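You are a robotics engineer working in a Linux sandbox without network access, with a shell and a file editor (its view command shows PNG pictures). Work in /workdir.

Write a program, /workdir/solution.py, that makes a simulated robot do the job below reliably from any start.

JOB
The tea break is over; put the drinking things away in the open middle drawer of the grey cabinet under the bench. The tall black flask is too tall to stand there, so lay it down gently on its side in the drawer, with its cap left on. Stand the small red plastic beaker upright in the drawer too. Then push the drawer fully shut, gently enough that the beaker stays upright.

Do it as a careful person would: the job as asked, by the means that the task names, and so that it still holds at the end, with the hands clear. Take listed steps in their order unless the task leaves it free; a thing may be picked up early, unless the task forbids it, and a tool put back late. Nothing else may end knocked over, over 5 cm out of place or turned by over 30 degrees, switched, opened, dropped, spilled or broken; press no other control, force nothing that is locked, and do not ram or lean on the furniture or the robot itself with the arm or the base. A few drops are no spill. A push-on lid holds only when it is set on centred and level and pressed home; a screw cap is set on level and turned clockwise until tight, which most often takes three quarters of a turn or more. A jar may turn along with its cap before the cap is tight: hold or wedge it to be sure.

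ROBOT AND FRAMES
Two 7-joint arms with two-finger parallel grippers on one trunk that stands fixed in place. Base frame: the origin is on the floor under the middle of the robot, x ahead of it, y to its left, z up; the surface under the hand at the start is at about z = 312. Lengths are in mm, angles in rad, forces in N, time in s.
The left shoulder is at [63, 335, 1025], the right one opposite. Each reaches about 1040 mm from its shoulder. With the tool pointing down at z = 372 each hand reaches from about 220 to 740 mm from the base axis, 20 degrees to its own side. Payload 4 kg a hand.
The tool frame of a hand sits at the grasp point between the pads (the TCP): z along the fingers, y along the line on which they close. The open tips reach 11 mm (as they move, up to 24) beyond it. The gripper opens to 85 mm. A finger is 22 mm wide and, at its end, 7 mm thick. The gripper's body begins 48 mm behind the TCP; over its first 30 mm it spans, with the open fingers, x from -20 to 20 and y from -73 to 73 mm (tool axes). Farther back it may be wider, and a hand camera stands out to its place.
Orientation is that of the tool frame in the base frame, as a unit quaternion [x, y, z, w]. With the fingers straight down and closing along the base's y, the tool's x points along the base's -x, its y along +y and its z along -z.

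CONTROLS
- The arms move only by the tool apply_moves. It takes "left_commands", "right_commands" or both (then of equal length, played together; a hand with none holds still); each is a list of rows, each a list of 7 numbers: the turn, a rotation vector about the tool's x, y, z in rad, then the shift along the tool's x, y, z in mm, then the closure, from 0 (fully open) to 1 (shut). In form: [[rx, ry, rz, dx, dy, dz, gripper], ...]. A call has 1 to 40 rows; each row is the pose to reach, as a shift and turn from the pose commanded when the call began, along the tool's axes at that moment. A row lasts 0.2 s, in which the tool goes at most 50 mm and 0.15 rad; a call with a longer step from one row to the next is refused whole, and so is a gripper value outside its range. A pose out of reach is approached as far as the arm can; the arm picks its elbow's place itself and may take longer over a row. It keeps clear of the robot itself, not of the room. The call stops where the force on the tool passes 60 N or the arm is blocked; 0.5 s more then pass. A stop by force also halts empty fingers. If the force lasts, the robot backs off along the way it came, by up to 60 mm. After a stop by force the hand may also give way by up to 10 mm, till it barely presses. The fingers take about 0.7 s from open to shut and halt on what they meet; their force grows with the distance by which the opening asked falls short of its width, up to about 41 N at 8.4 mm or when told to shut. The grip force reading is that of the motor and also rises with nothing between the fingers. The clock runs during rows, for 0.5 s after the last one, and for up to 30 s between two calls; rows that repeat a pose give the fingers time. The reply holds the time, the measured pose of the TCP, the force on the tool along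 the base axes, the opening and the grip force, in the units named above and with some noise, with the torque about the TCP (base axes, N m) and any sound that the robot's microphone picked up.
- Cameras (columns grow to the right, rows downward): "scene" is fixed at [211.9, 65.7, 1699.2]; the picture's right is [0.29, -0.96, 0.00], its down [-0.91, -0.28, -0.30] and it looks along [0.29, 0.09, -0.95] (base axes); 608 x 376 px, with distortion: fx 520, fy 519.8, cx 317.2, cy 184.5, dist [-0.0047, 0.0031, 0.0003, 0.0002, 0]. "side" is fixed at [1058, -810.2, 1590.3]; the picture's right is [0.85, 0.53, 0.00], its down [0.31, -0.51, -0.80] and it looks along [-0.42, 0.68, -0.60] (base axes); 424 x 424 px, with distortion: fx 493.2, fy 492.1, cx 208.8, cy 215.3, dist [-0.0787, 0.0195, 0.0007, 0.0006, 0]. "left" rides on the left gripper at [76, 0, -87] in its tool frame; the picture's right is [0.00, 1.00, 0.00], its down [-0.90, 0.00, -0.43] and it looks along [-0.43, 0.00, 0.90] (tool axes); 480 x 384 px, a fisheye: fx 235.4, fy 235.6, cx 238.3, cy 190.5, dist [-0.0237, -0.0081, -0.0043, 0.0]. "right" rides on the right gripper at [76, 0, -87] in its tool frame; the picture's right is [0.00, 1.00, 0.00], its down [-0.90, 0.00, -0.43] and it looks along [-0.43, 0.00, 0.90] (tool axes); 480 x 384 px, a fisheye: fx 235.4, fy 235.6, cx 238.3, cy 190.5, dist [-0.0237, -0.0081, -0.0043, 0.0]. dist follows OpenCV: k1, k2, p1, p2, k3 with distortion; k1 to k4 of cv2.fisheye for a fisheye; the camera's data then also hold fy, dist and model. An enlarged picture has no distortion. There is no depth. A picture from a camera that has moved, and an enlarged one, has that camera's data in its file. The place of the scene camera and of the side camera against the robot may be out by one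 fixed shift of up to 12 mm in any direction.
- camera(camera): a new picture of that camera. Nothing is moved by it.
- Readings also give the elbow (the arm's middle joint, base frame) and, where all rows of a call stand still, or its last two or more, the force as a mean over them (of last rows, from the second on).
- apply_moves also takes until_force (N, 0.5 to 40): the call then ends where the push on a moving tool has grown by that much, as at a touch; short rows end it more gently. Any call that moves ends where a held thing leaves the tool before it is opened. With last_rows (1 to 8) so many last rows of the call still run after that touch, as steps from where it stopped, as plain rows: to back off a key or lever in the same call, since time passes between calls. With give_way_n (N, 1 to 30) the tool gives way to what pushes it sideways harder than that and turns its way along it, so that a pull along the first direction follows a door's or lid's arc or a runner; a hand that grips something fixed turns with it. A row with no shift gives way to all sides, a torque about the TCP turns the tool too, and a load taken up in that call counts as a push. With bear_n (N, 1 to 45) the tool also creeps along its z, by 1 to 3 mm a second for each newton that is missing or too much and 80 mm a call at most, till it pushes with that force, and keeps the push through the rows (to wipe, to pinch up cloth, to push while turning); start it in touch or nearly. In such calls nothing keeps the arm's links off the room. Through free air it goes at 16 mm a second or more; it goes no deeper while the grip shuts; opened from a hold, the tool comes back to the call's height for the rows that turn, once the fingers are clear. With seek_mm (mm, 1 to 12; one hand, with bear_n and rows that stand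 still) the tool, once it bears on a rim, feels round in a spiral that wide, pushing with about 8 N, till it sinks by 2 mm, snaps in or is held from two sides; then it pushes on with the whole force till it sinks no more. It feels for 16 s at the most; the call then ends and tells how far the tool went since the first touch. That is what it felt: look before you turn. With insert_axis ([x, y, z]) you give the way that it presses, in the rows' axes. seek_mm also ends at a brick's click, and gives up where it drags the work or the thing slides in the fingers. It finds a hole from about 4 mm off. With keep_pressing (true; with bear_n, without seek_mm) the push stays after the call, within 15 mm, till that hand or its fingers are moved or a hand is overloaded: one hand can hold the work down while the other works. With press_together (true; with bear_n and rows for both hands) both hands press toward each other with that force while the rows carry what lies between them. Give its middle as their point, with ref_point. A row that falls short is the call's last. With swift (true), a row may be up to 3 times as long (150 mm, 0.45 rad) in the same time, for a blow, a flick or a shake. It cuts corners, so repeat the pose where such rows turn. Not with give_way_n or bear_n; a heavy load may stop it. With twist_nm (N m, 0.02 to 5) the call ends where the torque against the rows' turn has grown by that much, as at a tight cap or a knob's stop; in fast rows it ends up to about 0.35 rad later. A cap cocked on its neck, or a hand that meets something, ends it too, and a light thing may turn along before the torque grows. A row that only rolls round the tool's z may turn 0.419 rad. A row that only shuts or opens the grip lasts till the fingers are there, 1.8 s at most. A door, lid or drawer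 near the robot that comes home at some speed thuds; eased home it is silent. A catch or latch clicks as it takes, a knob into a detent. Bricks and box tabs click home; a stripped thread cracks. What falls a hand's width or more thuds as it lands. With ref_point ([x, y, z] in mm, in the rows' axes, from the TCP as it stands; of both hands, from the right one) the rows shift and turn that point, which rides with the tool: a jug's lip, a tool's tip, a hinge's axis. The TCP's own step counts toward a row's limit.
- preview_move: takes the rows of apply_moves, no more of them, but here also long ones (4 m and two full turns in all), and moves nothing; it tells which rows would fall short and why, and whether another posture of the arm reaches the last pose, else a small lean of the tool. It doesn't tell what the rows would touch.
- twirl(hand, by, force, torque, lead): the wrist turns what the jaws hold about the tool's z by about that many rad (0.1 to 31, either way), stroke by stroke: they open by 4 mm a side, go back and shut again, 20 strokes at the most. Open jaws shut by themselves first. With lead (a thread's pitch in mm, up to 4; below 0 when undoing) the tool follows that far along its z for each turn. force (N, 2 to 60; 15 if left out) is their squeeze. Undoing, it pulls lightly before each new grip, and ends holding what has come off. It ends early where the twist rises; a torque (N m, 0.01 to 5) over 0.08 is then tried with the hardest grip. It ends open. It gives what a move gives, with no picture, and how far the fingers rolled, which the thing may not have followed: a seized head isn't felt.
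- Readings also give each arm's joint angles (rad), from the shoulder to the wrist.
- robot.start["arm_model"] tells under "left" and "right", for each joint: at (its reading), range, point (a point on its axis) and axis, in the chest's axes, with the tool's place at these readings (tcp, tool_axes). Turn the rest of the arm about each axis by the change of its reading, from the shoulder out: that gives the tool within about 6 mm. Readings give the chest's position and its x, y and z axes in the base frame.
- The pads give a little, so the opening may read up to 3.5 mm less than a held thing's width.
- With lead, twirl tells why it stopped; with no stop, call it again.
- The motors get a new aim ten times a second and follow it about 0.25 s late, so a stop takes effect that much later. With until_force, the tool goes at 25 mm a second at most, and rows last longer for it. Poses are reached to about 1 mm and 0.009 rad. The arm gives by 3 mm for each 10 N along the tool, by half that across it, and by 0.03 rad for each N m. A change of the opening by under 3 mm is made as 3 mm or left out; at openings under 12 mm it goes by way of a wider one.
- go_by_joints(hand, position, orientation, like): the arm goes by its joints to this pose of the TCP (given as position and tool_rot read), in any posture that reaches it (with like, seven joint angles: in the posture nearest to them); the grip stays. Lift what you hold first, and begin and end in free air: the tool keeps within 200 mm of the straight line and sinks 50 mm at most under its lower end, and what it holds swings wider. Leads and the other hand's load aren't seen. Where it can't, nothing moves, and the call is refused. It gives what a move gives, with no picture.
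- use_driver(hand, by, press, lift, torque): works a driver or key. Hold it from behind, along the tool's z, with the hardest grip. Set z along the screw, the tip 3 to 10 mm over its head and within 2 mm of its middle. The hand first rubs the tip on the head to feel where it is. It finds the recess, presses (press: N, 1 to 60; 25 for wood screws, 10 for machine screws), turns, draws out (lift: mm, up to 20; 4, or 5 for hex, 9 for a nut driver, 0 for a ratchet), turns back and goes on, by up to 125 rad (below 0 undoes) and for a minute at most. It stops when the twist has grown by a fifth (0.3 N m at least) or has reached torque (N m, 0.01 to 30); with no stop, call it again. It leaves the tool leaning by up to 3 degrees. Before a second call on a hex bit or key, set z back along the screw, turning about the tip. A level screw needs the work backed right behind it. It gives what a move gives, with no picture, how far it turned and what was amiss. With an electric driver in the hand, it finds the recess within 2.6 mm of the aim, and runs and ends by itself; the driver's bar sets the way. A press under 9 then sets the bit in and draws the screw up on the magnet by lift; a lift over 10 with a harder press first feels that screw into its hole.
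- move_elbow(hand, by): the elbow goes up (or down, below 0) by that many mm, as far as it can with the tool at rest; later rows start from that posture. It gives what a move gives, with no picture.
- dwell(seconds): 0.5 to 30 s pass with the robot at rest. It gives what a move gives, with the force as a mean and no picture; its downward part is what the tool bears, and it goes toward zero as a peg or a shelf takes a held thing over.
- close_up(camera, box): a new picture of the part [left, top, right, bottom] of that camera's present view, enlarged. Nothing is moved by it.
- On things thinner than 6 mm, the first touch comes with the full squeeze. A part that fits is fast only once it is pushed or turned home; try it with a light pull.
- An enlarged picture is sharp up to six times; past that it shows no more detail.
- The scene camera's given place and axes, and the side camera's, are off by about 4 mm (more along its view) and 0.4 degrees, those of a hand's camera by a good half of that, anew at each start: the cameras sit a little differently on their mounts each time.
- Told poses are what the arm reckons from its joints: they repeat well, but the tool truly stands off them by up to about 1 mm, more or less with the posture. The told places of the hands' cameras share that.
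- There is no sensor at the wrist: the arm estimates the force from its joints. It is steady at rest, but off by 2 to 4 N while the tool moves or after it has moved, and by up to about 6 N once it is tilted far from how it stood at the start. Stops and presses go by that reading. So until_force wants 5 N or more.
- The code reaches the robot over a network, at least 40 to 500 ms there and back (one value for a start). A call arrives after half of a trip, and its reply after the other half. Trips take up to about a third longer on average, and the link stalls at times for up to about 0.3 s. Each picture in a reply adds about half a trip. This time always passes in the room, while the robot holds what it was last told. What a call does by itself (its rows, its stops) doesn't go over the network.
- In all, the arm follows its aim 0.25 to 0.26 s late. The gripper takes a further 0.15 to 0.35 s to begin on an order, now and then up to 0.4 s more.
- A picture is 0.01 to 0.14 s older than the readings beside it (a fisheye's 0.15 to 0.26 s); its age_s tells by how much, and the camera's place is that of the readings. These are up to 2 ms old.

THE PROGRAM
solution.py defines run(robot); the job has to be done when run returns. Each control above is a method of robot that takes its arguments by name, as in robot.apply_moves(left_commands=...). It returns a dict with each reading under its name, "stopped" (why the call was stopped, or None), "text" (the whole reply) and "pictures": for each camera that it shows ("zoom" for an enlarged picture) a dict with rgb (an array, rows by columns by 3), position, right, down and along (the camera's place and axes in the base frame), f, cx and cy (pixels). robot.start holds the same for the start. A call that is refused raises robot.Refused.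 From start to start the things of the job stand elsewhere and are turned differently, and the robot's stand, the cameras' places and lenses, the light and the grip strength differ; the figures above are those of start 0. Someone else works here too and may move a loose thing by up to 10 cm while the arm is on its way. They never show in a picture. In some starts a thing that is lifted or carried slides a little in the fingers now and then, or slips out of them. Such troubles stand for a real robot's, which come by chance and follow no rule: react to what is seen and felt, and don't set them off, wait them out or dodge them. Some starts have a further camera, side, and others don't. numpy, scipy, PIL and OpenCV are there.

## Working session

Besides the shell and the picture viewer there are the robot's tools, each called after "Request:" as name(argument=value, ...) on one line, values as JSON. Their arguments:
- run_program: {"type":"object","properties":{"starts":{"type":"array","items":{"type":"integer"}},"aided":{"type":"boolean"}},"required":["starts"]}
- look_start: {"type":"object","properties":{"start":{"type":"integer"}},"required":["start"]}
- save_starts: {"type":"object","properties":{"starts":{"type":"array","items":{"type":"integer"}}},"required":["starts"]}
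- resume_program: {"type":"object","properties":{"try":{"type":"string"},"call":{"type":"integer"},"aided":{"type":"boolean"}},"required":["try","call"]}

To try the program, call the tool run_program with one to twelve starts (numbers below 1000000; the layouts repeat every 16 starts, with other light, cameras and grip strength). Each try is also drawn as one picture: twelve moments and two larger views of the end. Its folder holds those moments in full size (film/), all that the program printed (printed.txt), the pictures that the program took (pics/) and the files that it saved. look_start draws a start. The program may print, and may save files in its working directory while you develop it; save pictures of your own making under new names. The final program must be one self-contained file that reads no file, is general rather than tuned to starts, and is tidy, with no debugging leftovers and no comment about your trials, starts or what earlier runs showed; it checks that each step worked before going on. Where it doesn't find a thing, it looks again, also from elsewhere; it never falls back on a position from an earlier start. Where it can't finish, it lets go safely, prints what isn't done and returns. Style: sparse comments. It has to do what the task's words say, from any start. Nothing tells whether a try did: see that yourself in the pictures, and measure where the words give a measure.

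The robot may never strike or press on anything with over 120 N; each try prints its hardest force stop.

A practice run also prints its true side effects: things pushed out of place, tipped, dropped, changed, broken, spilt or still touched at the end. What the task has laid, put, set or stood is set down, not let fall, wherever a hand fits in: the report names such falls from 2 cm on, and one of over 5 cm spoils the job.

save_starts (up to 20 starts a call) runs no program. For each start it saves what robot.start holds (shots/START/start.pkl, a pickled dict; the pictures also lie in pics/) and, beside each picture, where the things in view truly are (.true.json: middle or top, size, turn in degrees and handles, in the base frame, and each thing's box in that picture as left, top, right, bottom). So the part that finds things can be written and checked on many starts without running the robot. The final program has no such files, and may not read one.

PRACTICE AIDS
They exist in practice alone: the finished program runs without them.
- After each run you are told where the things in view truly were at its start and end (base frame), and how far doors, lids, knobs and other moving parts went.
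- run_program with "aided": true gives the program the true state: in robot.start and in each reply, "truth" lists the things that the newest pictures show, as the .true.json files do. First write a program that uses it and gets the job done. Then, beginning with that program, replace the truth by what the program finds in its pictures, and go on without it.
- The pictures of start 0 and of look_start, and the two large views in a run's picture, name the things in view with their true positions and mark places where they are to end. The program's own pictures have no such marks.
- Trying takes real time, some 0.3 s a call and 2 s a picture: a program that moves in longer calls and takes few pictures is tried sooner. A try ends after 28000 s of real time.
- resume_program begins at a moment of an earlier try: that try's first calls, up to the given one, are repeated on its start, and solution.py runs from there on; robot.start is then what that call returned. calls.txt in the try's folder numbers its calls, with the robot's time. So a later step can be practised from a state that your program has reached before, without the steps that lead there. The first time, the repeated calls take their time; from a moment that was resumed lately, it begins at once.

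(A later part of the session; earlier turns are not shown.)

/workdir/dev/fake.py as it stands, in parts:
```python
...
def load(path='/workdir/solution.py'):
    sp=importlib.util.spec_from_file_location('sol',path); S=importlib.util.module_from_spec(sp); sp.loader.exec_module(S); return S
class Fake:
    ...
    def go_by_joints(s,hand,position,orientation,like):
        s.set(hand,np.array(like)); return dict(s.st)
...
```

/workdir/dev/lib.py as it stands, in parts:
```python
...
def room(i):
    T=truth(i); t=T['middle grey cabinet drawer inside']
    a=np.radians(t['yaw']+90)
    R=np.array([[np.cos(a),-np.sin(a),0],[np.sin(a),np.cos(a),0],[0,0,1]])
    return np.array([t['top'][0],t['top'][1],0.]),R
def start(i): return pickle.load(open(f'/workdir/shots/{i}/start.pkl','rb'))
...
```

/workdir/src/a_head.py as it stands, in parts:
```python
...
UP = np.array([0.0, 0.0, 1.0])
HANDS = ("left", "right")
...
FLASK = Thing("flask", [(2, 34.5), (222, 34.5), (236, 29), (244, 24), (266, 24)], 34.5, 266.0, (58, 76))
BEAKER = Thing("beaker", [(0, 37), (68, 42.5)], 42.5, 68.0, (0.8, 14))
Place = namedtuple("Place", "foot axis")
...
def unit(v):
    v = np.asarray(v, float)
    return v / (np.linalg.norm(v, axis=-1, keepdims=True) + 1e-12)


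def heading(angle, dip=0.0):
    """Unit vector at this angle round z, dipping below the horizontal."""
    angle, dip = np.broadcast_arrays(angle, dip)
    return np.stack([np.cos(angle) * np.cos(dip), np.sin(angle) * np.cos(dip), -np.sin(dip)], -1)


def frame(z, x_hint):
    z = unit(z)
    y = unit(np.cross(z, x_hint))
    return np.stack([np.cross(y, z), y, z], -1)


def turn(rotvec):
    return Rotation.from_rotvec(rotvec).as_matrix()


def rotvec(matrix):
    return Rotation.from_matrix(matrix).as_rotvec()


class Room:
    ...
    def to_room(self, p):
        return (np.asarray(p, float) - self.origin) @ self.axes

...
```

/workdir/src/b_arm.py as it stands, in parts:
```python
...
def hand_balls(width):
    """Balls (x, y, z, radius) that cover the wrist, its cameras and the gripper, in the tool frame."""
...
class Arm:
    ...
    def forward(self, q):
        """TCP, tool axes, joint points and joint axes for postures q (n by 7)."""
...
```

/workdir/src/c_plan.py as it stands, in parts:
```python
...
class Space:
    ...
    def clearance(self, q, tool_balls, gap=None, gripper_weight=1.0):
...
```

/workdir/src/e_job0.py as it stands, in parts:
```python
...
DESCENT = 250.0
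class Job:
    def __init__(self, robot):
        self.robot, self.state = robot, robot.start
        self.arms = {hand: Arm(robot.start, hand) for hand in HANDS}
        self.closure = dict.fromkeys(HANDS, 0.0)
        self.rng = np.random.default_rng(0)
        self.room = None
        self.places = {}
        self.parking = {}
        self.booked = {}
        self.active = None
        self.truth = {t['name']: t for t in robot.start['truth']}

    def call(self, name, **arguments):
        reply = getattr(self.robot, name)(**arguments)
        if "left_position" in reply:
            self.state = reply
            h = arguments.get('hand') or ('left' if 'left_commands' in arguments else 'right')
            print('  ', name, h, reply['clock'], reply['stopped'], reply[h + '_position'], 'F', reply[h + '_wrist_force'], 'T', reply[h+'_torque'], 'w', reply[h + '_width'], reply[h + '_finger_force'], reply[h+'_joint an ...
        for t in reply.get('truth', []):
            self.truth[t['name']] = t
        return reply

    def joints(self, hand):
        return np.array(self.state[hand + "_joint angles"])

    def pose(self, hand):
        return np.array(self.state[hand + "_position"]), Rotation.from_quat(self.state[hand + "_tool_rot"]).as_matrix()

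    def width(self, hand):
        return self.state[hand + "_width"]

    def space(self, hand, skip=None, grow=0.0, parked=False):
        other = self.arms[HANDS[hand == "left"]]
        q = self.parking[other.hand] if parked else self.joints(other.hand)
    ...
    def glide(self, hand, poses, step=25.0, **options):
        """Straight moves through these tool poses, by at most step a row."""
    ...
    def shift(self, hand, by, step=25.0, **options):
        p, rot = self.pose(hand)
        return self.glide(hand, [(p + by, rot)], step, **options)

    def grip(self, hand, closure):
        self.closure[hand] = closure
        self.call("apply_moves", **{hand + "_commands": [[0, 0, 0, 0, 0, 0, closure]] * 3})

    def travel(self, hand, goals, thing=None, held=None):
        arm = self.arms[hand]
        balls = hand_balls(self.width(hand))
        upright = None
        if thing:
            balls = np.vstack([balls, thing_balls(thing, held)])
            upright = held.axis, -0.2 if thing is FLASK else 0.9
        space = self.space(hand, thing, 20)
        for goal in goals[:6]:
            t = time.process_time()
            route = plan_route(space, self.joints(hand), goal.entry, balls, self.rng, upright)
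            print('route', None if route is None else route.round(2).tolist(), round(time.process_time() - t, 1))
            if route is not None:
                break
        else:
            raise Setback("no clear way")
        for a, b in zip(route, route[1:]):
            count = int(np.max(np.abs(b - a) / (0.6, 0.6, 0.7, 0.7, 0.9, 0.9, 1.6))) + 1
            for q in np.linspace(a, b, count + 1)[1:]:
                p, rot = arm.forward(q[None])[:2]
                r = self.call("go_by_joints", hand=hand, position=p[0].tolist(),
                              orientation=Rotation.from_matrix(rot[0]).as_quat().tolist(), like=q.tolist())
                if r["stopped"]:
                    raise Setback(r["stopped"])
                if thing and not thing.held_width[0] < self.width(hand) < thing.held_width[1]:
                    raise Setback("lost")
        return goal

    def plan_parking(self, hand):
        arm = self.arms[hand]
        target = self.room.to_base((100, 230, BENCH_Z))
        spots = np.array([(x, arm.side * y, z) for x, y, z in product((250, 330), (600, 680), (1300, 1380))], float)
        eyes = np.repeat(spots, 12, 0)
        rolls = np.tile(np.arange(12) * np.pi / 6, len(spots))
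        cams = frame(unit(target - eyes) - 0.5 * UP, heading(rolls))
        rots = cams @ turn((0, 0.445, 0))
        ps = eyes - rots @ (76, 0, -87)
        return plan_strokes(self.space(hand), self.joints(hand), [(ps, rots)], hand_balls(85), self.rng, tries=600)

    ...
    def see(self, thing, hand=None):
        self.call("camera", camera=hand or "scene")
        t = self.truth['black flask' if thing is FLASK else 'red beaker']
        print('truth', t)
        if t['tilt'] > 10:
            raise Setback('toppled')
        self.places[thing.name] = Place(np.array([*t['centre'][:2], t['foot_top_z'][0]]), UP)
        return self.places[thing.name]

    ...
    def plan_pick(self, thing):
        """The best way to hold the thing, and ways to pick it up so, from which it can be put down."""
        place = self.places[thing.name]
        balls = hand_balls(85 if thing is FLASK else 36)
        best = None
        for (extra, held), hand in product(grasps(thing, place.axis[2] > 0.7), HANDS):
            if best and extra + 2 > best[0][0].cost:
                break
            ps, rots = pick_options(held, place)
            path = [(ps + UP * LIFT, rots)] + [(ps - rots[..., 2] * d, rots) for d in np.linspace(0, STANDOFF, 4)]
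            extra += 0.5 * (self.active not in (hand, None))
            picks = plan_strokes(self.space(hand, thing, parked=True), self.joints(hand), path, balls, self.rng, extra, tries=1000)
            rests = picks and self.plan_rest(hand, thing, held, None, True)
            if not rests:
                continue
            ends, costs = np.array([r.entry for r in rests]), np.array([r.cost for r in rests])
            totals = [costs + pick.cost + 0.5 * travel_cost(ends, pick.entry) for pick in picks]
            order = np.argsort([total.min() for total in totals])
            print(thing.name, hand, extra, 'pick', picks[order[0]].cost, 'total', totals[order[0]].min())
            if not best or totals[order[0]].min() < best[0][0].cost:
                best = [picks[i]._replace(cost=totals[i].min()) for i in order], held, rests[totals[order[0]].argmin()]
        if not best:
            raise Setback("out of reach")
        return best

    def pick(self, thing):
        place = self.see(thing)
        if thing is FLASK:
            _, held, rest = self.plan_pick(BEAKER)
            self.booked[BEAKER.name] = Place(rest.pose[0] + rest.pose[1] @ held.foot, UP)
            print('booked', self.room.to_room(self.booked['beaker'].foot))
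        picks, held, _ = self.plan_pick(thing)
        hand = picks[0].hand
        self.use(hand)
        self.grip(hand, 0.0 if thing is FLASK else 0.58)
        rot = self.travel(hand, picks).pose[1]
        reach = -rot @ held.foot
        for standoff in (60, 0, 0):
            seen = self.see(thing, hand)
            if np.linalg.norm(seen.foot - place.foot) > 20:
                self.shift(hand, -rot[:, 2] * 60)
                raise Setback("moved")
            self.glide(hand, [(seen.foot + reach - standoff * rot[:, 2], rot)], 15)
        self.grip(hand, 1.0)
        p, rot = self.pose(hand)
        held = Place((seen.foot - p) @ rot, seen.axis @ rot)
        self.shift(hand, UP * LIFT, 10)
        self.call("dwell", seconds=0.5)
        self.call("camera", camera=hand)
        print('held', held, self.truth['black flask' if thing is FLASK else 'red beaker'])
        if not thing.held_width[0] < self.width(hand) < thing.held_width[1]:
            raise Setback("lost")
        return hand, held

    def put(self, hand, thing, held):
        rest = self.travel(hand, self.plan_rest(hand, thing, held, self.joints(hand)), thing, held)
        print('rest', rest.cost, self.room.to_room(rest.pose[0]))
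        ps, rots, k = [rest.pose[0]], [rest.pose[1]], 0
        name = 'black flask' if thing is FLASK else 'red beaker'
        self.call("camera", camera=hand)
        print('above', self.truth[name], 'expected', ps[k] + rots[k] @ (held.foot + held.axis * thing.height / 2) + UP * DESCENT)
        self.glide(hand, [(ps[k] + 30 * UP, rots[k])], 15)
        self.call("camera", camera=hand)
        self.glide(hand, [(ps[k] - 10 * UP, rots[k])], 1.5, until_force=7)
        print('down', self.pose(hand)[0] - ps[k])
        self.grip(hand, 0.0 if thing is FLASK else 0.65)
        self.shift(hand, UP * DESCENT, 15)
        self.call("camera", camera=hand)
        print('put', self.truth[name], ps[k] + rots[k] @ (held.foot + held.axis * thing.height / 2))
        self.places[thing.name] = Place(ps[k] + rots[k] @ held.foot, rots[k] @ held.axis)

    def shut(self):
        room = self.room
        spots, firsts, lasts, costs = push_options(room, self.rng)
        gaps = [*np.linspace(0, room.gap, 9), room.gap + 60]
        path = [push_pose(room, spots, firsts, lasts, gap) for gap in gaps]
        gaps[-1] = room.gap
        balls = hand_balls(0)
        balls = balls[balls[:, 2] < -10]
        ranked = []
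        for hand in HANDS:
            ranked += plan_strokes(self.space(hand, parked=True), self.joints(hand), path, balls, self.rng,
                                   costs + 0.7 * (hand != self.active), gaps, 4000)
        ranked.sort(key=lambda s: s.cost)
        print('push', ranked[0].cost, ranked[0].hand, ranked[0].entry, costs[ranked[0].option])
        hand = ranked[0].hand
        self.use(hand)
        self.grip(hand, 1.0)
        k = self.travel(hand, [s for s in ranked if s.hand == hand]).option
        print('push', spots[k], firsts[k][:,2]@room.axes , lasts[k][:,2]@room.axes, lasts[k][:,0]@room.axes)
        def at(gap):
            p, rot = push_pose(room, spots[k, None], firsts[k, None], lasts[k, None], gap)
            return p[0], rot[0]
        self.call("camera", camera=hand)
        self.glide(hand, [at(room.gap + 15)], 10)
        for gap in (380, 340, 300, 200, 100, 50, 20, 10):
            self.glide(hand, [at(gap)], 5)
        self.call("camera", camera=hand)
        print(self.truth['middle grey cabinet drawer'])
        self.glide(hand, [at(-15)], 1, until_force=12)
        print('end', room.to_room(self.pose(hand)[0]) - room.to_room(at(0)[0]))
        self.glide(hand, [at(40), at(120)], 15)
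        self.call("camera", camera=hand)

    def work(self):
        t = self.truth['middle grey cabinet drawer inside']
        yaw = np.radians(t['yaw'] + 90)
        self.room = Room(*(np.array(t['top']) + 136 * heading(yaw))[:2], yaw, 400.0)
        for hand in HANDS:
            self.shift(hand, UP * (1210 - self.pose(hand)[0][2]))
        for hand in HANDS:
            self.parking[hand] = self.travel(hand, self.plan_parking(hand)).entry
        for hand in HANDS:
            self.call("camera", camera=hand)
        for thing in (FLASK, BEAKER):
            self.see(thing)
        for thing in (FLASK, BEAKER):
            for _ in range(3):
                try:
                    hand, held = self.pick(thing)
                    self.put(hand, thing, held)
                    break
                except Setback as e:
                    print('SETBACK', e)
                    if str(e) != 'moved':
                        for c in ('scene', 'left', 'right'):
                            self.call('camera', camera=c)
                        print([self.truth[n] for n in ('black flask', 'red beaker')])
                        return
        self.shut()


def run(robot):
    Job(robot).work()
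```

```bash
cd /workdir; cp src/e_job0.py dev/e_job0_old.py
python3 - <<'E'
s=open('src/e_job0.py').read()
old=s[s.index("    def call(self, name"):s.index("    def joints(self")]
new='''    def call(self, name, **arguments):
        reply = getattr(self.robot, name)(**arguments)
        if "left_position" in reply:
            self.state = reply
            if reply['stopped'] or reply.get('heard'):
                print('  ', len(self.log), name, reply['clock'], str(reply['stopped'])[:110], reply.get('heard'))
        for t in reply.get('truth', []):
            self.truth[t['name']] = t
        keep = ('black flask', 'red beaker', 'flask cap', 'middle grey cabinet drawer', 'middle grey cabinet drawer inside')
        self.log.append(dict(name=name, args=arguments, tag=self.tag, pictures=reply.get('pictures'), text=reply.get('text') if reply.get('stopped') or reply.get('heard') else None,
                             state={k: v for k, v in self.state.items() if k not in ('pictures', 'truth', 'text', 'arm_model')},
                             truth={t['name']: t for t in reply.get('truth', []) if t['name'] in keep}))
        return reply

    def snap(self, tag, *cams):
        self.tag = tag
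        for c in cams:
            self.call('camera', camera=c)
        self.tag = None

'''
s=s.replace(old,new)
s=s.replace("        self.active = None\n","        self.active = None\n        self.log = []\n        self.tag = None\n",1)
s=s.replace("            print('route', None if route is None else route.round(2).tolist(), round(time.process_time() - t, 1))\n","")
s=s.replace("cams = frame(unit(target - eyes) - 0.5 * UP, heading(rolls))\n        rots = cams @ turn((0, 0.445, 0))","rots = frame(target - eyes, heading(rolls)) @ turn((0, 0.2, 0))")
s=s.replace('''        self.call("camera", camera=hand or "scene")\n''','''        self.snap('see_' + thing.name, hand or "scene")\n''')
s=s.replace("        print('truth', t)\n","")
s=s.replace("            print(thing.name, hand, extra, 'pick', picks[order[0]].cost, 'total', totals[order[0]].min())\n","")
s=s.replace("            print('booked', self.room.to_room(self.booked['beaker'].foot))\n","")
s=s.replace('''        self.call("dwell", seconds=0.5)
        self.call("camera", camera=hand)
        print('held', held, self.truth['black flask' if thing is FLASK else 'red beaker'])
''','''        self.snap('lifted_' + thing.name, hand)
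        self.inhand('lifted', hand, thing, held)
''')
s=s.replace("    def put(self, hand",'''    def inhand(self, tag, hand, thing, held):
        t = self.truth['black flask' if thing is FLASK else 'red beaker']
        p, rot = self.pose(hand)
        mid = held.foot + held.axis * t['size'][2] / 2 if thing is BEAKER else held.foot + held.axis * 131.5
        print(tag, thing.name, hand, 'off', ((np.array(t['centre']) - p) @ rot - mid).round(0), 'tilt', t['tilt'], round(np.degrees(np.arccos(np.clip((rot @ held.axis)[2], -1, 1)))), 'w', self.width(hand))

    def put(self, hand''')
old=s[s.index("        print('rest', rest.cost"):s.index("        self.places[thing.name] = Place(ps[k] + rots[k] @ held.foot")]
new='''        ps, rots, k = [rest.pose[0]], [rest.pose[1]], 0
        self.snap('above_' + thing.name, hand)
        self.inhand('above', hand, thing, held)
        self.glide(hand, [(ps[k] + 45 * UP, rots[k])], 15)
        self.snap('low_' + thing.name, hand)
        self.inhand('low', hand, thing, held)
        self.glide(hand, [(ps[k] - 10 * UP, rots[k])], 1.5, until_force=7)
        print('down', self.pose(hand)[0] - ps[k])
        self.snap('down_' + thing.name, hand)
        self.grip(hand, 0.0 if thing is FLASK else 0.65)
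        self.shift(hand, UP * DESCENT, 15)
        self.snap('put_' + thing.name, hand, 'scene')
        t = self.truth['black flask' if thing is FLASK else 'red beaker']
        print('put', t['tilt'], (t['centre'] - (ps[k] + rots[k] @ (held.foot + held.axis * thing.height / 2))) @ self.room.axes)
'''
s=s.replace(old,new)
s=s.replace("        print('push', ranked[0].cost, ranked[0].hand, ranked[0].entry, costs[ranked[0].option])\n","")
s=s.replace("        print('push', spots[k], firsts[k][:,2]@room.axes , lasts[k][:,2]@room.axes, lasts[k][:,0]@room.axes)\n","")
s=s.replace('''        self.call("camera", camera=hand)
        self.glide(hand, [at(room.gap + 15)], 10)
        for gap in (380, 340, 300, 200, 100, 50, 20, 10):
            self.glide(hand, [at(gap)], 5)
        self.call("camera", camera=hand)
        print(self.truth['middle grey cabinet drawer'])
''','''        self.snap('prepush', hand, 'scene')
        self.glide(hand, [at(room.gap + 15)], 10)
        for gap in (300, 200, 100, 60, 40, 30, 20, 10):
            self.glide(hand, [at(gap)], 5)
''')
s=s.replace('''        self.glide(hand, [at(40), at(120)], 15)
        self.call("camera", camera=hand)
''','''        self.glide(hand, [at(40), at(120)], 15)
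        self.snap('shut', hand, 'scene')
''')
s=s.replace('''        for hand in HANDS:
            self.call("camera", camera=hand)
        for thing in (FLASK, BEAKER):
            self.see(thing)
''','''        self.snap('parked', 'scene', 'left', 'right')
        for thing in (FLASK, BEAKER):
            t = self.truth['black flask' if thing is FLASK else 'red beaker']
            self.places[thing.name] = Place(np.array([*t['centre'][:2], t['foot_top_z'][0]]), UP)
''')
s=s.replace('''                        for c in ('scene', 'left', 'right'):
                            self.call('camera', camera=c)
''','''                        self.snap('lost', 'scene', 'left', 'right')
''')
s=s.replace('''def run(robot):
    Job(robot).work()''','''def run(robot):
    job = Job(robot)
    try:
        job.work()
    finally:
        pickle.dump(dict(start=robot.start, log=job.log), open('log.pkl', 'wb'))''')
open('src/e_job0.py','w').write(s)
E
cat src/a_head.py src/b_arm.py src/c_plan.py src/e_job0.py > solution.py; cd dev; python3 fake.py 3 2>&1 | tail -20; rm -f log.pkl
```

```text
===== 3
lifted flask right off [-50.   0.   0.] tilt 0 0 w 68
above flask right off [ 304. -202. -315.] tilt 0 90 w 68
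low flask right off [ 304. -202. -519.] tilt 0 90 w 68
down [ -0.04  -0.3  -10.14]
put 0 [303.14 201.47 564.5 ]
lifted beaker left off [ 0.  0. 50.] tilt 0 0 w 4
above beaker left off [ -92. -504. -218.] tilt 0 0 w 4
low beaker left off [ -92. -504. -422.] tilt 0 0 w 4
down [ -0.02   0.1  -10.  ]
put 0 [462.76 219.11 468.  ]
end [14.91 -0.14 -0.32]
time 7.595151662826538
```

Request:
run_program(starts=[17,18,19,20,21,22], aided=true)

```text
start 17: the program crashed; ended at 165 s after 78 calls; force stops 0; side effects: none; picture: runs/007_start17/film.png
truly, at the start (base frame, mm): black flask middle [605.0, 166.0, 911.0], turned 78.0 degrees; middle grey cabinet drawer inside top [568.0, -26.0, 312.0], turned -45.0 degrees; red beaker middle [726.0, 314.0, 814.0], turned -155.0 degrees; middle grey cabinet drawer middle [522.0, -71.0, 348.0], slid to 400.0 (shut 0.0, open 455.0); flask cap middle [605.0, 166.0, 1035.0], turned 78.0 degrees
truly, at the end (base frame, mm): black flask middle [558.0, -131.0, 345.0], turned -46.0 degrees; middle grey cabinet drawer inside top [568.0, -26.0, 312.0], turned -45.0 degrees; red beaker middle [481.0, 0.0, 346.0], turned -163.0 degrees; middle grey cabinet drawer middle [522.0, -71.0, 348.0], slid to 400.0 (shut 0.0, open 455.0); ribbed case lid middle [484.0, 723.0, 869.0], turned 45.0 degrees
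truly, parts that move: middle grey cabinet drawer slides from 0 (shut) to 455 (open) mm: 400 at the start, 400 to 400 on the way, 400 at the end; top grey cabinet drawer slides from 0 (shut) to 455 (open) mm: 0 at the start, 0 to 0 on the way, 0 at the end
lifted flask right off [0. 3. 0.] tilt 0 0 w 66.6
above flask right off [-10.   2.   3.] tilt 88 90 w 65.9
low flask right off [-9.  2.  3.] tilt 88 90 w 65.9
   34 apply_moves 76.4 stopped in row 33 (right hand): the force on the tool changed by as much as was asked; the commanded pose now  None
down [-0.14 -0.02  1.7 ]
put 90 [-10.82  -2.18  -1.5 ]
lifted beaker left off [-0.  0.  0.] tilt 2 1 w 5.1
above beaker left off [ 1. -0. -0.] tilt 2 0 w 5.1
low beaker left off [-0.  1. -0.] tilt 2 0 w 5.1
   65 apply_moves 139.8 stopped in row 36 (left hand): the force on the tool changed by as much as was asked; the commanded pose now l None
down [ 0.31 -0.35 -0.8 ]
put 0 [-1.13 -0.1   0.  ]
Traceback (most recent call last):
  File "solution.py", line 686, in run
    job.work()
    ~~~~~~~~^^
  File "solution.py", line 680, in work
    self.shut()
    ~~~~~~~~~^^
  File "solution.py", line 643, in shut
    k = self.travel(hand, [s for s in ranked if s.hand == hand]).option
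        ~~~~~~~~~~~^^^^^^^^^^^^^^^^^^^^^^^^^^^^^^^^^^^^^^^^^^^^^
  File "solution.py", line 511, in travel
    r = self.call("go_by_joints", hand=hand, position=p[0].tolist(),
  File "solution.py", line 429, in call
    reply = getattr(self.robot, name)(**arguments)
Refused: it found no way there; nothing moved

start 18: the program crashed; ended at 32 s after 17 calls; force stops 0; side effects: none; picture: runs/007_start18/film.png
truly, at the start (base frame, mm): black flask middle [529.0, 307.0, 911.0], turned -123.0 degrees; middle grey cabinet drawer inside top [603.0, -62.0, 312.0], turned -45.0 degrees; red beaker middle [801.0, 210.0, 814.0], turned -89.0 degrees; middle grey cabinet drawer middle [558.0, -107.0, 348.0], slid to 400.0 (shut 0.0, open 455.0); flask cap middle [529.0, 307.0, 1035.0], turned -123.0 degrees; ribbed case lid middle [621.0, 635.0, 844.0], turned 63.0 degrees; ribbed case lid middle [745.0, 503.0, 791.0], turned -48.0 degrees; card case middle [621.0, 635.0, 841.0], turned 63.0 degrees; ribbed case lid middle [520.0, 687.0, 869.0], turned 45.0 degrees; ribbed case lid middle [621.0, 639.0, 819.0], turned 59.0 degrees; card case middle [520.0, 687.0, 866.0], turned 45.0 degrees
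truly, at the end (base frame, mm): black flask middle [529.0, 307.0, 911.0], turned -123.0 degrees; middle grey cabinet drawer inside top [603.0, -62.0, 312.0], turned -45.0 degrees; red beaker middle [801.0, 210.0, 814.0], turned -89.0 degrees; middle grey cabinet drawer middle [558.0, -107.0, 348.0], slid to 400.0 (shut 0.0, open 455.0); flask cap middle [529.0, 307.0, 1035.0], turned -123.0 degrees; ribbed case lid middle [520.0, 687.0, 869.0], turned 45.0 degrees; card case middle [520.0, 687.0, 866.0], turned 45.0 degrees
truly, parts that move: middle grey cabinet drawer slides from 0 (shut) to 455 (open) mm: 400 at the start, 400 to 400 on the way, 400 at the end
Traceback (most recent call last):
  File "solution.py", line 686, in run
    job.work()
    ~~~~~~~~^^
  File "solution.py", line 671, in work
    hand, held = self.pick(thing)
                 ~~~~~~~~~^^^^^^^
  File "solution.py", line 585, in pick
    rot = self.travel(hand, picks).pose[1]
          ~~~~~~~~~~~^^^^^^^^^^^^^
  File "solution.py", line 511, in travel
    r = self.call("go_by_joints", hand=hand, position=p[0].tolist(),
  File "solution.py", line 429, in call
    reply = getattr(self.robot, name)(**arguments)
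Refused: it found no way there; nothing moved

start 19: the program ran to its end; ended at 213 s after 108 calls; force stops 0; side effects: none; picture: runs/007_start19/film.png
truly, at the start (base frame, mm): black flask middle [707.0, 235.0, 911.0], turned 13.0 degrees; middle grey cabinet drawer inside top [639.0, -26.0, 312.0], turned -45.0 degrees; red beaker middle [643.0, 401.0, 814.0], turned 145.0 degrees; middle grey cabinet drawer middle [593.0, -72.0, 348.0], slid to 400.0 (shut 0.0, open 455.0); flask cap middle [707.0, 235.0, 1035.0], turned 13.0 degrees
truly, at the end (base frame, mm): black flask middle [925.0, 156.0, 346.0], turned -45.0 degrees; red beaker middle [798.0, 243.0, 346.0], turned 51.0 degrees; middle grey cabinet drawer middle [876.0, 211.0, 348.0], slid to -0.0 (shut 0.0, open 455.0); top grey cabinet drawer middle [879.0, 214.0, 503.0], slid to 0.0 (shut 0.0, open 455.0); ribbed case lid middle [555.0, 723.0, 869.0], turned 45.0 degrees; card case middle [555.0, 723.0, 866.0], turned 45.0 degrees; ribbed case lid middle [553.0, 725.0, 844.0], turned 49.0 degrees
truly, parts that move: middle grey cabinet drawer slides from 0 (shut) to 455 (open) mm: 400 at the start, 0 to 400 on the way, -0 at the end; top grey cabinet drawer slides from 0 (shut) to 455 (open) mm: 0 at the start, 0 to 0 on the way, 0 at the end; bottom grey cabinet drawer slides from 0 (shut) to 455 (open) mm: 0 at the start, 0 to 0 on the way, 0 at the end
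lifted flask right off [-1. -0. -1.] tilt 0 0 w 68.2
above flask right off [-1.  1. -1.] tilt 90 90 w 68.2
low flask right off [-0.  1. -0.] tilt 90 90 w 68.2
   36 apply_moves 72.5 stopped in row 34 (right hand): the force on the tool changed by as much as was asked; the commanded pose now  None
down [ 0.51 -0.19 -0.94]
put 90 [-0.92 -7.83 -0.5 ]
SETBACK moved
lifted beaker left off [ 1.  0. -0.] tilt 2 0 w 5.2
above beaker left off [ 2. -0. -0.] tilt 1 0 w 5.2
low beaker left off [ 2. -1.  0.] tilt 1 0 w 5.2
   74 apply_moves 142.9 stopped in row 36 (left hand): the force on the tool changed by as much as was asked; the commanded pose now l None
down [ 1.38 -0.76 -0.5 ]
put 0 [ 1.01 -2.22  0.  ]
   103 apply_moves 206.1 None click
   104 apply_moves 210.1 stopped in row 16 (right hand): the force on the tool changed by as much as was asked; the commanded pose now  None
end [ 0.49 -0.93 -0.07]

start 20: the program crashed; ended at 35 s after 17 calls; force stops 0; side effects: none; picture: runs/007_start20/film.png
truly, at the start (base frame, mm): black flask middle [544.0, 248.0, 911.0], turned 6.0 degrees; middle grey cabinet drawer inside top [603.0, -61.0, 312.0], turned -45.0 degrees; red beaker middle [681.0, 213.0, 814.0], turned -132.0 degrees; middle grey cabinet drawer middle [558.0, -107.0, 348.0], slid to 400.0 (shut 0.0, open 455.0); flask cap middle [544.0, 248.0, 1035.0], turned 6.0 degrees; ribbed case lid middle [745.0, 504.0, 791.0], turned -48.0 degrees; ribbed case lid middle [620.0, 636.0, 844.0], turned 63.0 degrees
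truly, at the end (base frame, mm): black flask middle [544.0, 248.0, 911.0], turned 6.0 degrees; middle grey cabinet drawer inside top [603.0, -61.0, 312.0], turned -45.0 degrees; red beaker middle [681.0, 213.0, 814.0], turned -132.0 degrees; middle grey cabinet drawer middle [558.0, -107.0, 348.0], slid to 400.0 (shut 0.0, open 455.0); flask cap middle [544.0, 248.0, 1035.0], turned 6.0 degrees; ribbed case lid middle [519.0, 688.0, 869.0], turned 45.0 degrees; card case middle [519.0, 688.0, 866.0], turned 45.0 degrees
truly, parts that move: middle grey cabinet drawer slides from 0 (shut) to 455 (open) mm: 400 at the start, 400 to 400 on the way, 400 at the end
Traceback (most recent call last):
  File "solution.py", line 686, in run
    job.work()
    ~~~~~~~~^^
  File "solution.py", line 671, in work
    hand, held = self.pick(thing)
                 ~~~~~~~~~^^^^^^^
  File "solution.py", line 585, in pick
    rot = self.travel(hand, picks).pose[1]
          ~~~~~~~~~~~^^^^^^^^^^^^^
  File "solution.py", line 511, in travel
    r = self.call("go_by_joints", hand=hand, position=p[0].tolist(),
  File "solution.py", line 429, in call
    reply = getattr(self.robot, name)(**arguments)
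Refused: it found no way there; nothing moved

start 21: the program crashed; ended at 35 s after 18 calls; force stops 0; side effects: none; picture: runs/007_start21/film.png
truly, at the start (base frame, mm): black flask middle [634.0, 324.0, 911.0], turned 157.0 degrees; middle grey cabinet drawer inside top [674.0, -62.0, 312.0], turned -45.0 degrees; red beaker middle [682.0, 141.0, 814.0], turned 135.0 degrees; middle grey cabinet drawer middle [628.0, -107.0, 348.0], slid to 400.0 (shut 0.0, open 455.0); ribbed case lid middle [541.0, 778.0, 844.0], turned 37.0 degrees; ribbed case lid middle [590.0, 687.0, 869.0], turned 45.0 degrees; ribbed case lid middle [404.0, 806.0, 791.0], turned -39.0 degrees; card case middle [541.0, 778.0, 841.0], turned 37.0 degrees; card case middle [590.0, 687.0, 866.0], turned 45.0 degrees; ribbed case lid middle [589.0, 690.0, 844.0], turned 49.0 degrees; ribbed case lid middle [544.0, 778.0, 819.0], turned 39.0 degrees; card case middle [589.0, 690.0, 841.0], turned 49.0 degrees; card case middle [544.0, 778.0, 816.0], turned 39.0 degrees; ribbed case lid middle [592.0, 690.0, 819.0], turned 45.0 degrees; ribbed case lid middle [545.0, 780.0, 794.0], turned 38.0 degrees; card case middle [592.0, 690.0, 816.0], turned 45.0 degrees
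truly, at the end (base frame, mm): black flask middle [634.0, 324.0, 911.0], turned 157.0 degrees; middle grey cabinet drawer inside top [674.0, -62.0, 312.0], turned -45.0 degrees; red beaker middle [682.0, 141.0, 814.0], turned 135.0 degrees; middle grey cabinet drawer middle [628.0, -107.0, 348.0], slid to 400.0 (shut 0.0, open 455.0); finished case crate middle [1082.0, -92.0, 865.0], turned -45.0 degrees; ribbed case lid middle [1040.0, 28.0, 831.0], turned 46.0 degrees; card case middle [1040.0, 28.0, 828.0], turned 46.0 degrees; ribbed case lid middle [1106.0, -38.0, 806.0], turned 48.0 degrees; ribbed case lid middle [1039.0, 28.0, 806.0], turned 45.0 degrees; card case middle [1106.0, -38.0, 803.0], turned 48.0 degrees; flask cap middle [634.0, 324.0, 1035.0], turned 157.0 degrees; card case middle [1039.0, 28.0, 803.0], turned 45.0 degrees
truly, parts that move: middle grey cabinet drawer slides from 0 (shut) to 455 (open) mm: 400 at the start, 400 to 400 on the way, 400 at the end
Traceback (most recent call last):
  File "solution.py", line 686, in run
    job.work()
    ~~~~~~~~^^
  File "solution.py", line 671, in work
    hand, held = self.pick(thing)
                 ~~~~~~~~~^^^^^^^
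  File "solution.py", line 585, in pick
    rot = self.travel(hand, picks).pose[1]
          ~~~~~~~~~~~^^^^^^^^^^^^^
  File "solution.py", line 511, in travel
    r = self.call("go_by_joints", hand=hand, position=p[0].tolist(),
  File "solution.py", line 429, in call
    reply = getattr(self.robot, name)(**arguments)
Refused: it found no way there; nothing moved

start 22: the program crashed; ended at 39 s after 18 calls; force stops 0; side effects: none; picture: runs/007_start22/film.png
truly, at the start (base frame, mm): black flask middle [455.0, 372.0, 911.0], turned -143.0 degrees; middle grey cabinet drawer inside top [639.0, -26.0, 312.0], turned -45.0 degrees; red beaker middle [693.0, 314.0, 814.0], turned 121.0 degrees; middle grey cabinet drawer middle [593.0, -72.0, 348.0], slid to 400.0 (shut 0.0, open 455.0); flask cap middle [455.0, 372.0, 1035.0], turned -143.0 degrees
truly, at the end (base frame, mm): black flask middle [455.0, 372.0, 911.0], turned -143.0 degrees; middle grey cabinet drawer inside top [639.0, -26.0, 312.0], turned -45.0 degrees; red beaker middle [693.0, 314.0, 814.0], turned 121.0 degrees; middle grey cabinet drawer middle [593.0, -72.0, 348.0], slid to 400.0 (shut 0.0, open 455.0); flask cap middle [455.0, 372.0, 1035.0], turned -143.0 degrees
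truly, parts that move: middle grey cabinet drawer slides from 0 (shut) to 455 (open) mm: 400 at the start, 400 to 400 on the way, 400 at the end
Traceback (most recent call last):
  File "solution.py", line 686, in run
    job.work()
    ~~~~~~~~^^
  File "solution.py", line 671, in work
    hand, held = self.pick(thing)
                 ~~~~~~~~~^^^^^^^
  File "solution.py", line 585, in pick
    rot = self.travel(hand, picks).pose[1]
          ~~~~~~~~~~~^^^^^^^^^^^^^
  File "solution.py", line 511, in travel
    r = self.call("go_by_joints", hand=hand, position=p[0].tolist(),
  File "solution.py", line 429, in call
    reply = getattr(self.robot, name)(**arguments)
Refused: it found no way there; nothing moved
```

```bash
cd /workdir; ls runs/007_start18; tail -n 6 runs/007_start18/calls.txt | cut -c1-330; cat > dev/replay.py <<'E'
"""Replays a logged run's replies to the program and shows the first call beyond the log."""
from lib import *
from fake import load
import sys
np.set_printoptions(precision=2,suppress=True,linewidth=250)
class Stop(BaseException): pass
class Replay:
    class Refused(Exception): pass
    def __init__(s,path):
        d=pickle.load(open(path+'/log.pkl','rb')); s.start=d['start']; s.log=d['log']; s.k=0
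    def __getattr__(s,name):
        def f(**a):
            if s.k>=len(s.log): s.next=(name,a); raise Stop()
            e=s.log[s.k]; s.k+=1
            assert e['name']==name,(e['name'],name)
            r=dict(e['state']) if name not in('camera','close_up') else {'stopped':None}
            r['truth']=list(e['truth'].values()); r['pictures']=e['pictures']
            return r
        return f
if __name__=='__main__':
    S=load()
    for p in sys.argv[1:]:
        r=Replay(p); job=S.Job(r)
        try: job.work()
        except Stop:
            name,a=r.next; h=a['hand']; arm=job.arms[h]
            print(p,name,h)
            for e in r.log[-4:]:
                if e['name']=='go_by_joints': print('  done',e['args']['hand'],np.array(e['args']['like']),np.array(e['state'][e['args']['hand']+'_joint angles'])-e['args']['like'],np.array(e['args']['position']))
            q0=job.joints(h); q1=np.array(a['like']); print('  from',q0,'\n  to  ',q1,np.array(a['position']))
            P=arm.forward(np.linspace(q0,q1,11))[0]; print('  z',P[:,2],'dev',np.linalg.norm(P-np.linspace(P[0],P[-1],11),axis=1).max())
    print(arm.low,arm.high)
E
cd dev; python3 replay.py ../runs/007_start{17,18,20,21,22} 2>&1 | grep -v '^lifted\|^above\|^low\|^down\|^put\|apply_moves'; rm -f log.pkl
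```

```text
calls.txt
film
film.png
log.pkl
pics
printed.txt
solution.py
11 25.2 s camera
12 25.3 s camera
13 25.4 s camera
14 25.5 s camera
15 29.2 s apply_moves
16 31.9 s go_by_joints
../runs/007_start17 go_by_joints right
  done left [ 0.4  -0.04  0.66  1.62 -0.42  0.9   0.69] [-0.08  0.   -0.08  0.   -0.   -0.    0.  ] [ 567.63  361.19 1218.73]
  done left [ 0.38 -0.62  1.24  1.68 -0.24  1.51  0.65] [-0.01  0.01  0.    0.   -0.01 -0.    0.01] [ 247.21  542.8  1199.67]
  done right [-1.8   1.02 -1.39  1.47 -0.48  1.57 -0.01] [ 0.01 -0.02  0.03 -0.   -0.02  0.01  0.02] [ 377.98 -512.28 1197.42]
  from [-1.8   1.   -1.37  1.47 -0.5   1.58  0.01] 
  to   [-1.57  1.11 -0.96  1.54 -0.78  1.45  0.04] [ 471.98 -527.28 1104.61]
  z [1198.29 1191.65 1184.48 1176.74 1168.42 1159.47 1149.87 1139.6  1128.64 1116.98 1104.61] dev 8.066370796547094
../runs/007_start18 go_by_joints right
  done right [-1.5   1.01 -1.48  1.38 -0.47  1.54  0.59] [ 0.   -0.01  0.01 -0.   -0.01  0.01  0.01] [ 438.55 -419.62 1239.02]
  from [-1.5   1.01 -1.47  1.38 -0.48  1.54  0.6 ] 
  to   [-0.94  1.1  -1.11  1.35 -0.8   1.43  1.23] [ 566.12 -267.14 1186.79]
  z [1239.2  1236.69 1233.63 1229.99 1225.76 1220.9  1215.41 1209.26 1202.45 1194.96 1186.79] dev 13.911048724712874
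../runs/007_start20 go_by_joints right
  done right [-1.51  1.01 -1.45  1.39 -0.48  1.57  0.59] [ 0.   -0.01  0.02 -0.   -0.01  0.01  0.01] [ 430.17 -425.49 1229.59]
  from [-1.51  0.99 -1.43  1.39 -0.49  1.58  0.59] 
  to   [-0.96  1.09 -1.04  1.36 -0.81  1.51  1.23] [ 552.08 -285.83 1171.76]
  z [1229.96 1226.65 1222.84 1218.49 1213.6  1208.13 1202.07 1195.41 1188.15 1180.26 1171.76] dev 12.536485010839087
../runs/007_start21 go_by_joints right
  done right [-1.71  0.79 -1.39  1.4  -0.16  1.14 -0.02] [ 0.01 -0.02  0.04 -0.   -0.04  0.01  0.03] [ 507.08 -572.58 1159.2 ]
  done right [-1.25  0.84 -1.16  1.33  0.06  0.63 -0.26] [ 0.01 -0.02  0.04 -0.   -0.06 -0.    0.05] [ 702.23 -576.92 1102.56]
  done right [-0.81  0.89 -0.92  1.39  0.24  0.08 -0.1 ] [ 0.   -0.    0.   -0.   -0.03  0.01  0.03] [ 842.47 -444.99 1059.1 ]
  done right [-0.36  0.94 -0.68  1.45  0.41 -0.47  0.05] [ 0.01 -0.    0.01  0.    0.   -0.01 -0.01] [ 888.55 -212.75 1067.63]
  from [-0.35  0.93 -0.67  1.46  0.42 -0.48  0.04] 
  to   [ 0.08  0.98 -0.44  1.52  0.59 -1.02  0.2 ] [ 778.72   61.95 1100.66]
  z [1066.39 1069.4  1072.59 1075.93 1079.38 1082.91 1086.49 1090.08 1093.66 1097.2  1100.66] dev 21.758141897294323
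../runs/007_start22 go_by_joints right
  done right [-1.57  1.01 -1.5   1.38 -0.45  1.57  0.43] [-0.   -0.01  0.02 -0.   -0.02  0.01  0.02] [ 420.08 -438.9  1239.78]
  from [-1.57  1.   -1.48  1.38 -0.47  1.58  0.45] 
  to   [-1.06  1.08 -1.14  1.31 -0.75  1.54  0.92] [ 537.27 -324.2  1201.14]
  z [1239.32 1237.36 1235.02 1232.27 1229.12 1225.54 1221.54 1217.1  1212.23 1206.91 1201.14] dev 10.240435260534925
[-3.05 -2.2  -3.05  0.03 -3.05 -2.04 -3.05] [3.05 2.2  3.05 2.53 3.05 2.04 3.05]
```

```bash
cd /workdir; cat >> dev/replay.py <<'E'
E
cd dev; cat > t1.py <<'E'
from replay import *
S=load()
out={}
for n in (17,18,20,21,22):
    r=Replay(f'../runs/007_start{n}'); job=S.Job(r)
    try: job.work()
    except Stop:
        name,a=r.next; h=a['hand']; arm=job.arms[h]
        q0=job.joints(h); q1=np.array(a['like'])
        out[n]=a
        for q in (q0,q1):
            p,R,pts,ax=arm.forward(q[None]); print('X',n,'elbow',pts[0,3],'wrist',pts[0,5],'tcp',p[0],'z',R[0,:,2],'x',R[0,:,0],'clear',job.space(h).clearance(q[None],S.hand_balls(85)))
        print('X scene',r.start['pictures']['scene']['position'], 'side' in r.start['pictures'] and r.start['pictures']['side']['position'])
print('X',json.dumps(out[18]))
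print('X',json.dumps(out[21]))
E
python3 t1.py | grep '^X'
```

```text
X 17 elbow [ -29.04 -669.24 1257.42] wrist [ 257.38 -795.29 1227.32] tcp [ 378.26 -511.86 1198.29] z [ 0.39  0.92 -0.09] x [ 0.91 -0.4  -0.1 ] clear [206.66]
X 17 elbow [  51.81 -704.97 1215.58] wrist [ 313.15 -789.6  1062.71] tcp [ 471.98 -527.28 1104.61] z [0.51 0.85 0.13] x [ 0.78 -0.39 -0.49] clear [220.34]
X scene [ 347.5   93.9 2030.7] [1082.4 -774.6 1626.5]
X 18 elbow [  74.99 -682.19 1254.96] wrist [ 386.48 -723.52 1265.82] tcp [ 438.7  -419.62 1239.2 ] z [ 0.17  0.98 -0.09] x [ 0.81 -0.09  0.58] clear [210.55]
X 18 elbow [ 271.88 -636.7  1220.42] wrist [ 567.82 -572.43 1135.93] tcp [ 566.12 -267.14 1186.79] z [-0.01  0.99  0.16] x [ 0.61 -0.13  0.78] clear [222.34]
X scene [ 500.3 -171.3 1704.5] [ 954.9 -494.1 1437.1]
X 20 elbow [  70.28 -679.41 1259.38] wrist [ 380.76 -729.29 1260.11] tcp [ 430.48 -425.3  1229.96] z [ 0.16  0.98 -0.1 ] x [ 0.84 -0.08  0.54] clear [207.27]
X 20 elbow [ 264.11 -638.48 1225.76] wrist [ 558.   -591.6  1124.19] tcp [ 552.08 -285.83 1171.76] z [-0.02  0.99  0.15] x [ 0.65 -0.1   0.76] clear [215.12]
X scene [ 286.9   52.3 1715.5] [ 841.6 -520.7 1512.4]
X 21 elbow [ 372.89 -452.73 1278.16] wrist [ 603.32 -326.14 1105.61] tcp [ 888.59 -212.68 1066.39] z [ 0.92  0.37 -0.13] x [ 0.17 -0.09  0.98] clear [118.21]
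X 21 elbow [ 407.93 -306.36 1260.51] wrist [ 565.96 -153.27 1035.82] tcp [ 778.72   61.95 1100.66] z [0.69 0.69 0.21] x [-0.31  0.02  0.95] clear [137.01]
X scene [ 140.8   26.2 1777.5] [ 1052.9 -1102.9  1969.9]
X 22 elbow [  50.51 -680.3  1258.22] wrist [ 358.65 -741.41 1273.07] tcp [ 420.62 -440.06 1239.32] z [ 0.2   0.97 -0.11] x [ 0.88 -0.13  0.46] clear [207.2]
X 22 elbow [ 232.67 -655.73 1228.06] wrist [ 538.64 -630.91 1159.72] tcp [ 537.27 -324.2  1201.14] z [-0.    0.99  0.13] x [ 0.78 -0.08  0.62] clear [211.6]
X scene [ 111.8   45.9 1685.7] [ 504.2 -543.4 1529.9]
X {"hand": "right", "position": [566.1191019514742, -267.138857986825, 1186.7927663372147], "orientation": [-0.5795182169837215, -0.2866764059333038, -0.33427422186413785, 0.6857375730279747], "like": [-0.9423960517656991, 1.1007099393276452, -1.109263322755111, 1.3452521185194826, -0.8022980129805377, 1.4324064613635188, 1.233888625478739]}
X {"hand": "right", "position": [778.723406841055, 61.947469795597954, 1100.6606870477199], "orientation": [0.5466167989239241, 0.310364468759626, 0.7486813837043259, -0.21061851143784435], "like": [0.0848863243035637, 0.9826147151869998, -0.43823463918715094, 1.5157986128455352, 0.589096601683833, -1.0184776306892007, 0.20404849883840617]}
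```

View /workdir/runs/007_start21/film.png

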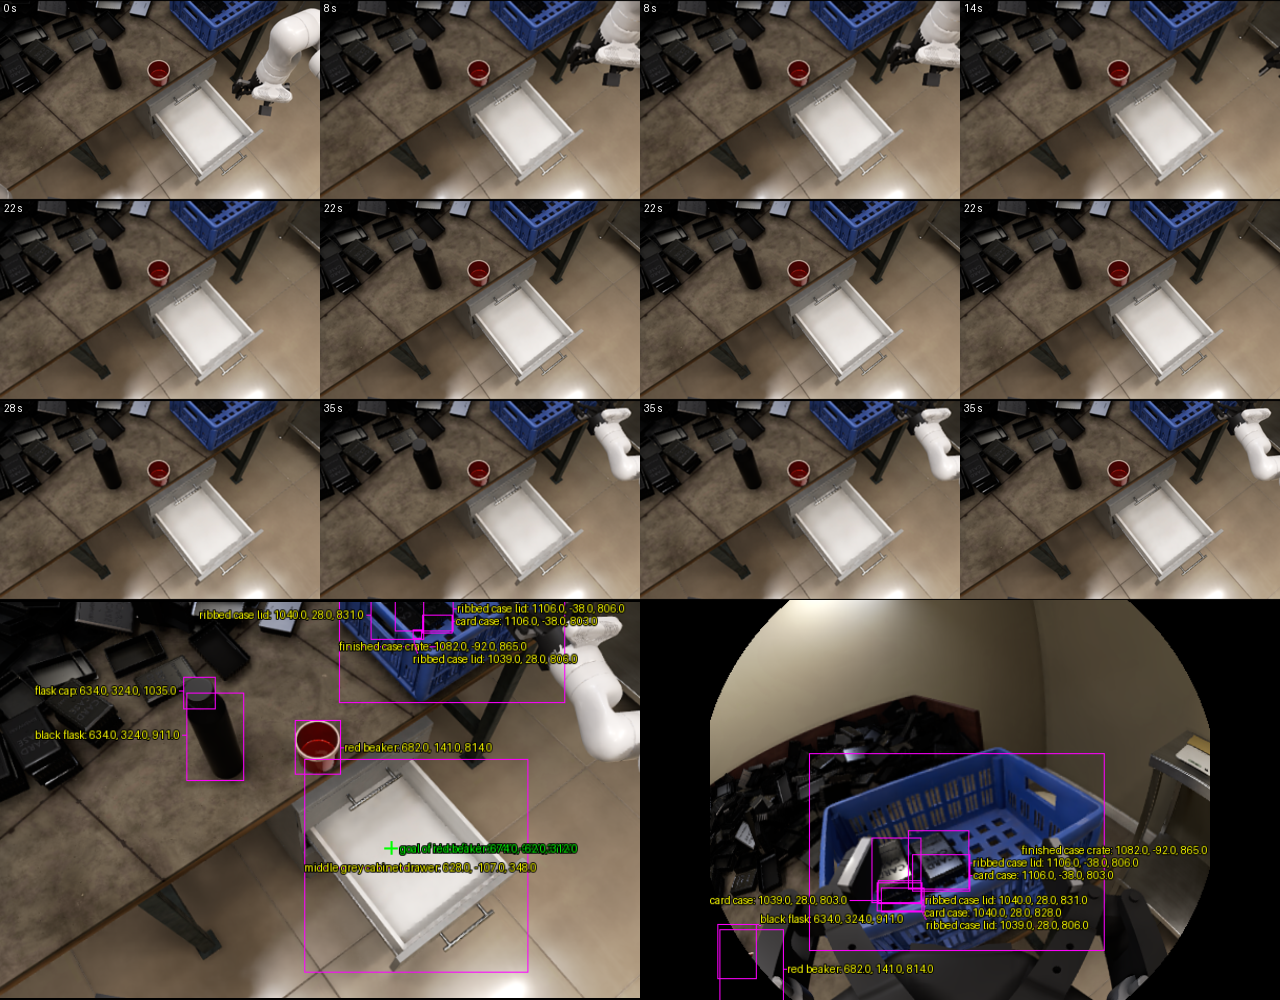

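```bash
cd /workdir; cat src/a_head.py src/b_arm.py > solution.py; cat >> solution.py <<'E'

def run(robot):
    np.set_printoptions(precision=2,suppress=True,linewidth=250)
    s = robot.start
    p0 = np.array(s['right_position']); R0 = Rotation.from_quat(s['right_tool_rot']).as_matrix(); q0 = s['right_joint angles']
    def go(p, R, like, tag):
        try:
            r = robot.go_by_joints(hand='right', position=list(map(float, p)), orientation=Rotation.from_matrix(R).as_quat().tolist(), **({'like': list(like)} if like is not None else {}))
            print(tag, 'ok', R[2], r['right_joint angles'], r['stopped'])
            return True
        except robot.Refused as e:
            print(tag, 'REFUSED', R[2], e)
            return False
    a = {"position": [566.1191019514742, -267.138857986825, 1186.7927663372147], "orientation": [-0.5795182169837215, -0.2866764059333038, -0.33427422186413785, 0.6857375730279747], "like": [-0.9423960517656991, 1.1007099393276452, -1.109263322755111, 1.3452521185194826, -0.8022980129805377, 1.4324064613635188, 1.233888625478739]}
    R1 = Rotation.from_quat(a['orientation']).as_matrix(); p1 = np.array(a['position'])
    print(robot.preview_move(right_commands=[[*rotvec(R0.T @ R1).tolist(), *(R0.T @ (p1 - p0)).tolist(), 0]])['text'][:600])
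    if go(p1, R1, None, 'nolike'): go(p0, R0, q0, 'back')
    side = unit(np.cross(R1[:, 2], UP))
    for d in (0.03, 0.06, 0.1, 0.14, 0.18, 0.3):
        if go(p1, turn(-side * d) @ R1, a['like'], f'down {d}'):
            go(p0, R0, q0, 'back')
            break
    side = unit(np.cross(R0[:, 2], UP))
    for d in (0.6, 0.4, 0.3, 0.25, 0.2, 0.15, 0.1):
        if go(p0, turn(side * d) @ R0, q0, f'up {d}'):
            go(p0, R0, q0, 'back')
            break
    for d in (0.6, 0.4, 0.3, 0.25, 0.2, 0.15, 0.1):
        if go(p0 + 30, turn(side * d) @ R0, None, f'up nolike {d}'):
            go(p0, R0, q0, 'back')
            break
E
```

```text
(no output)
```

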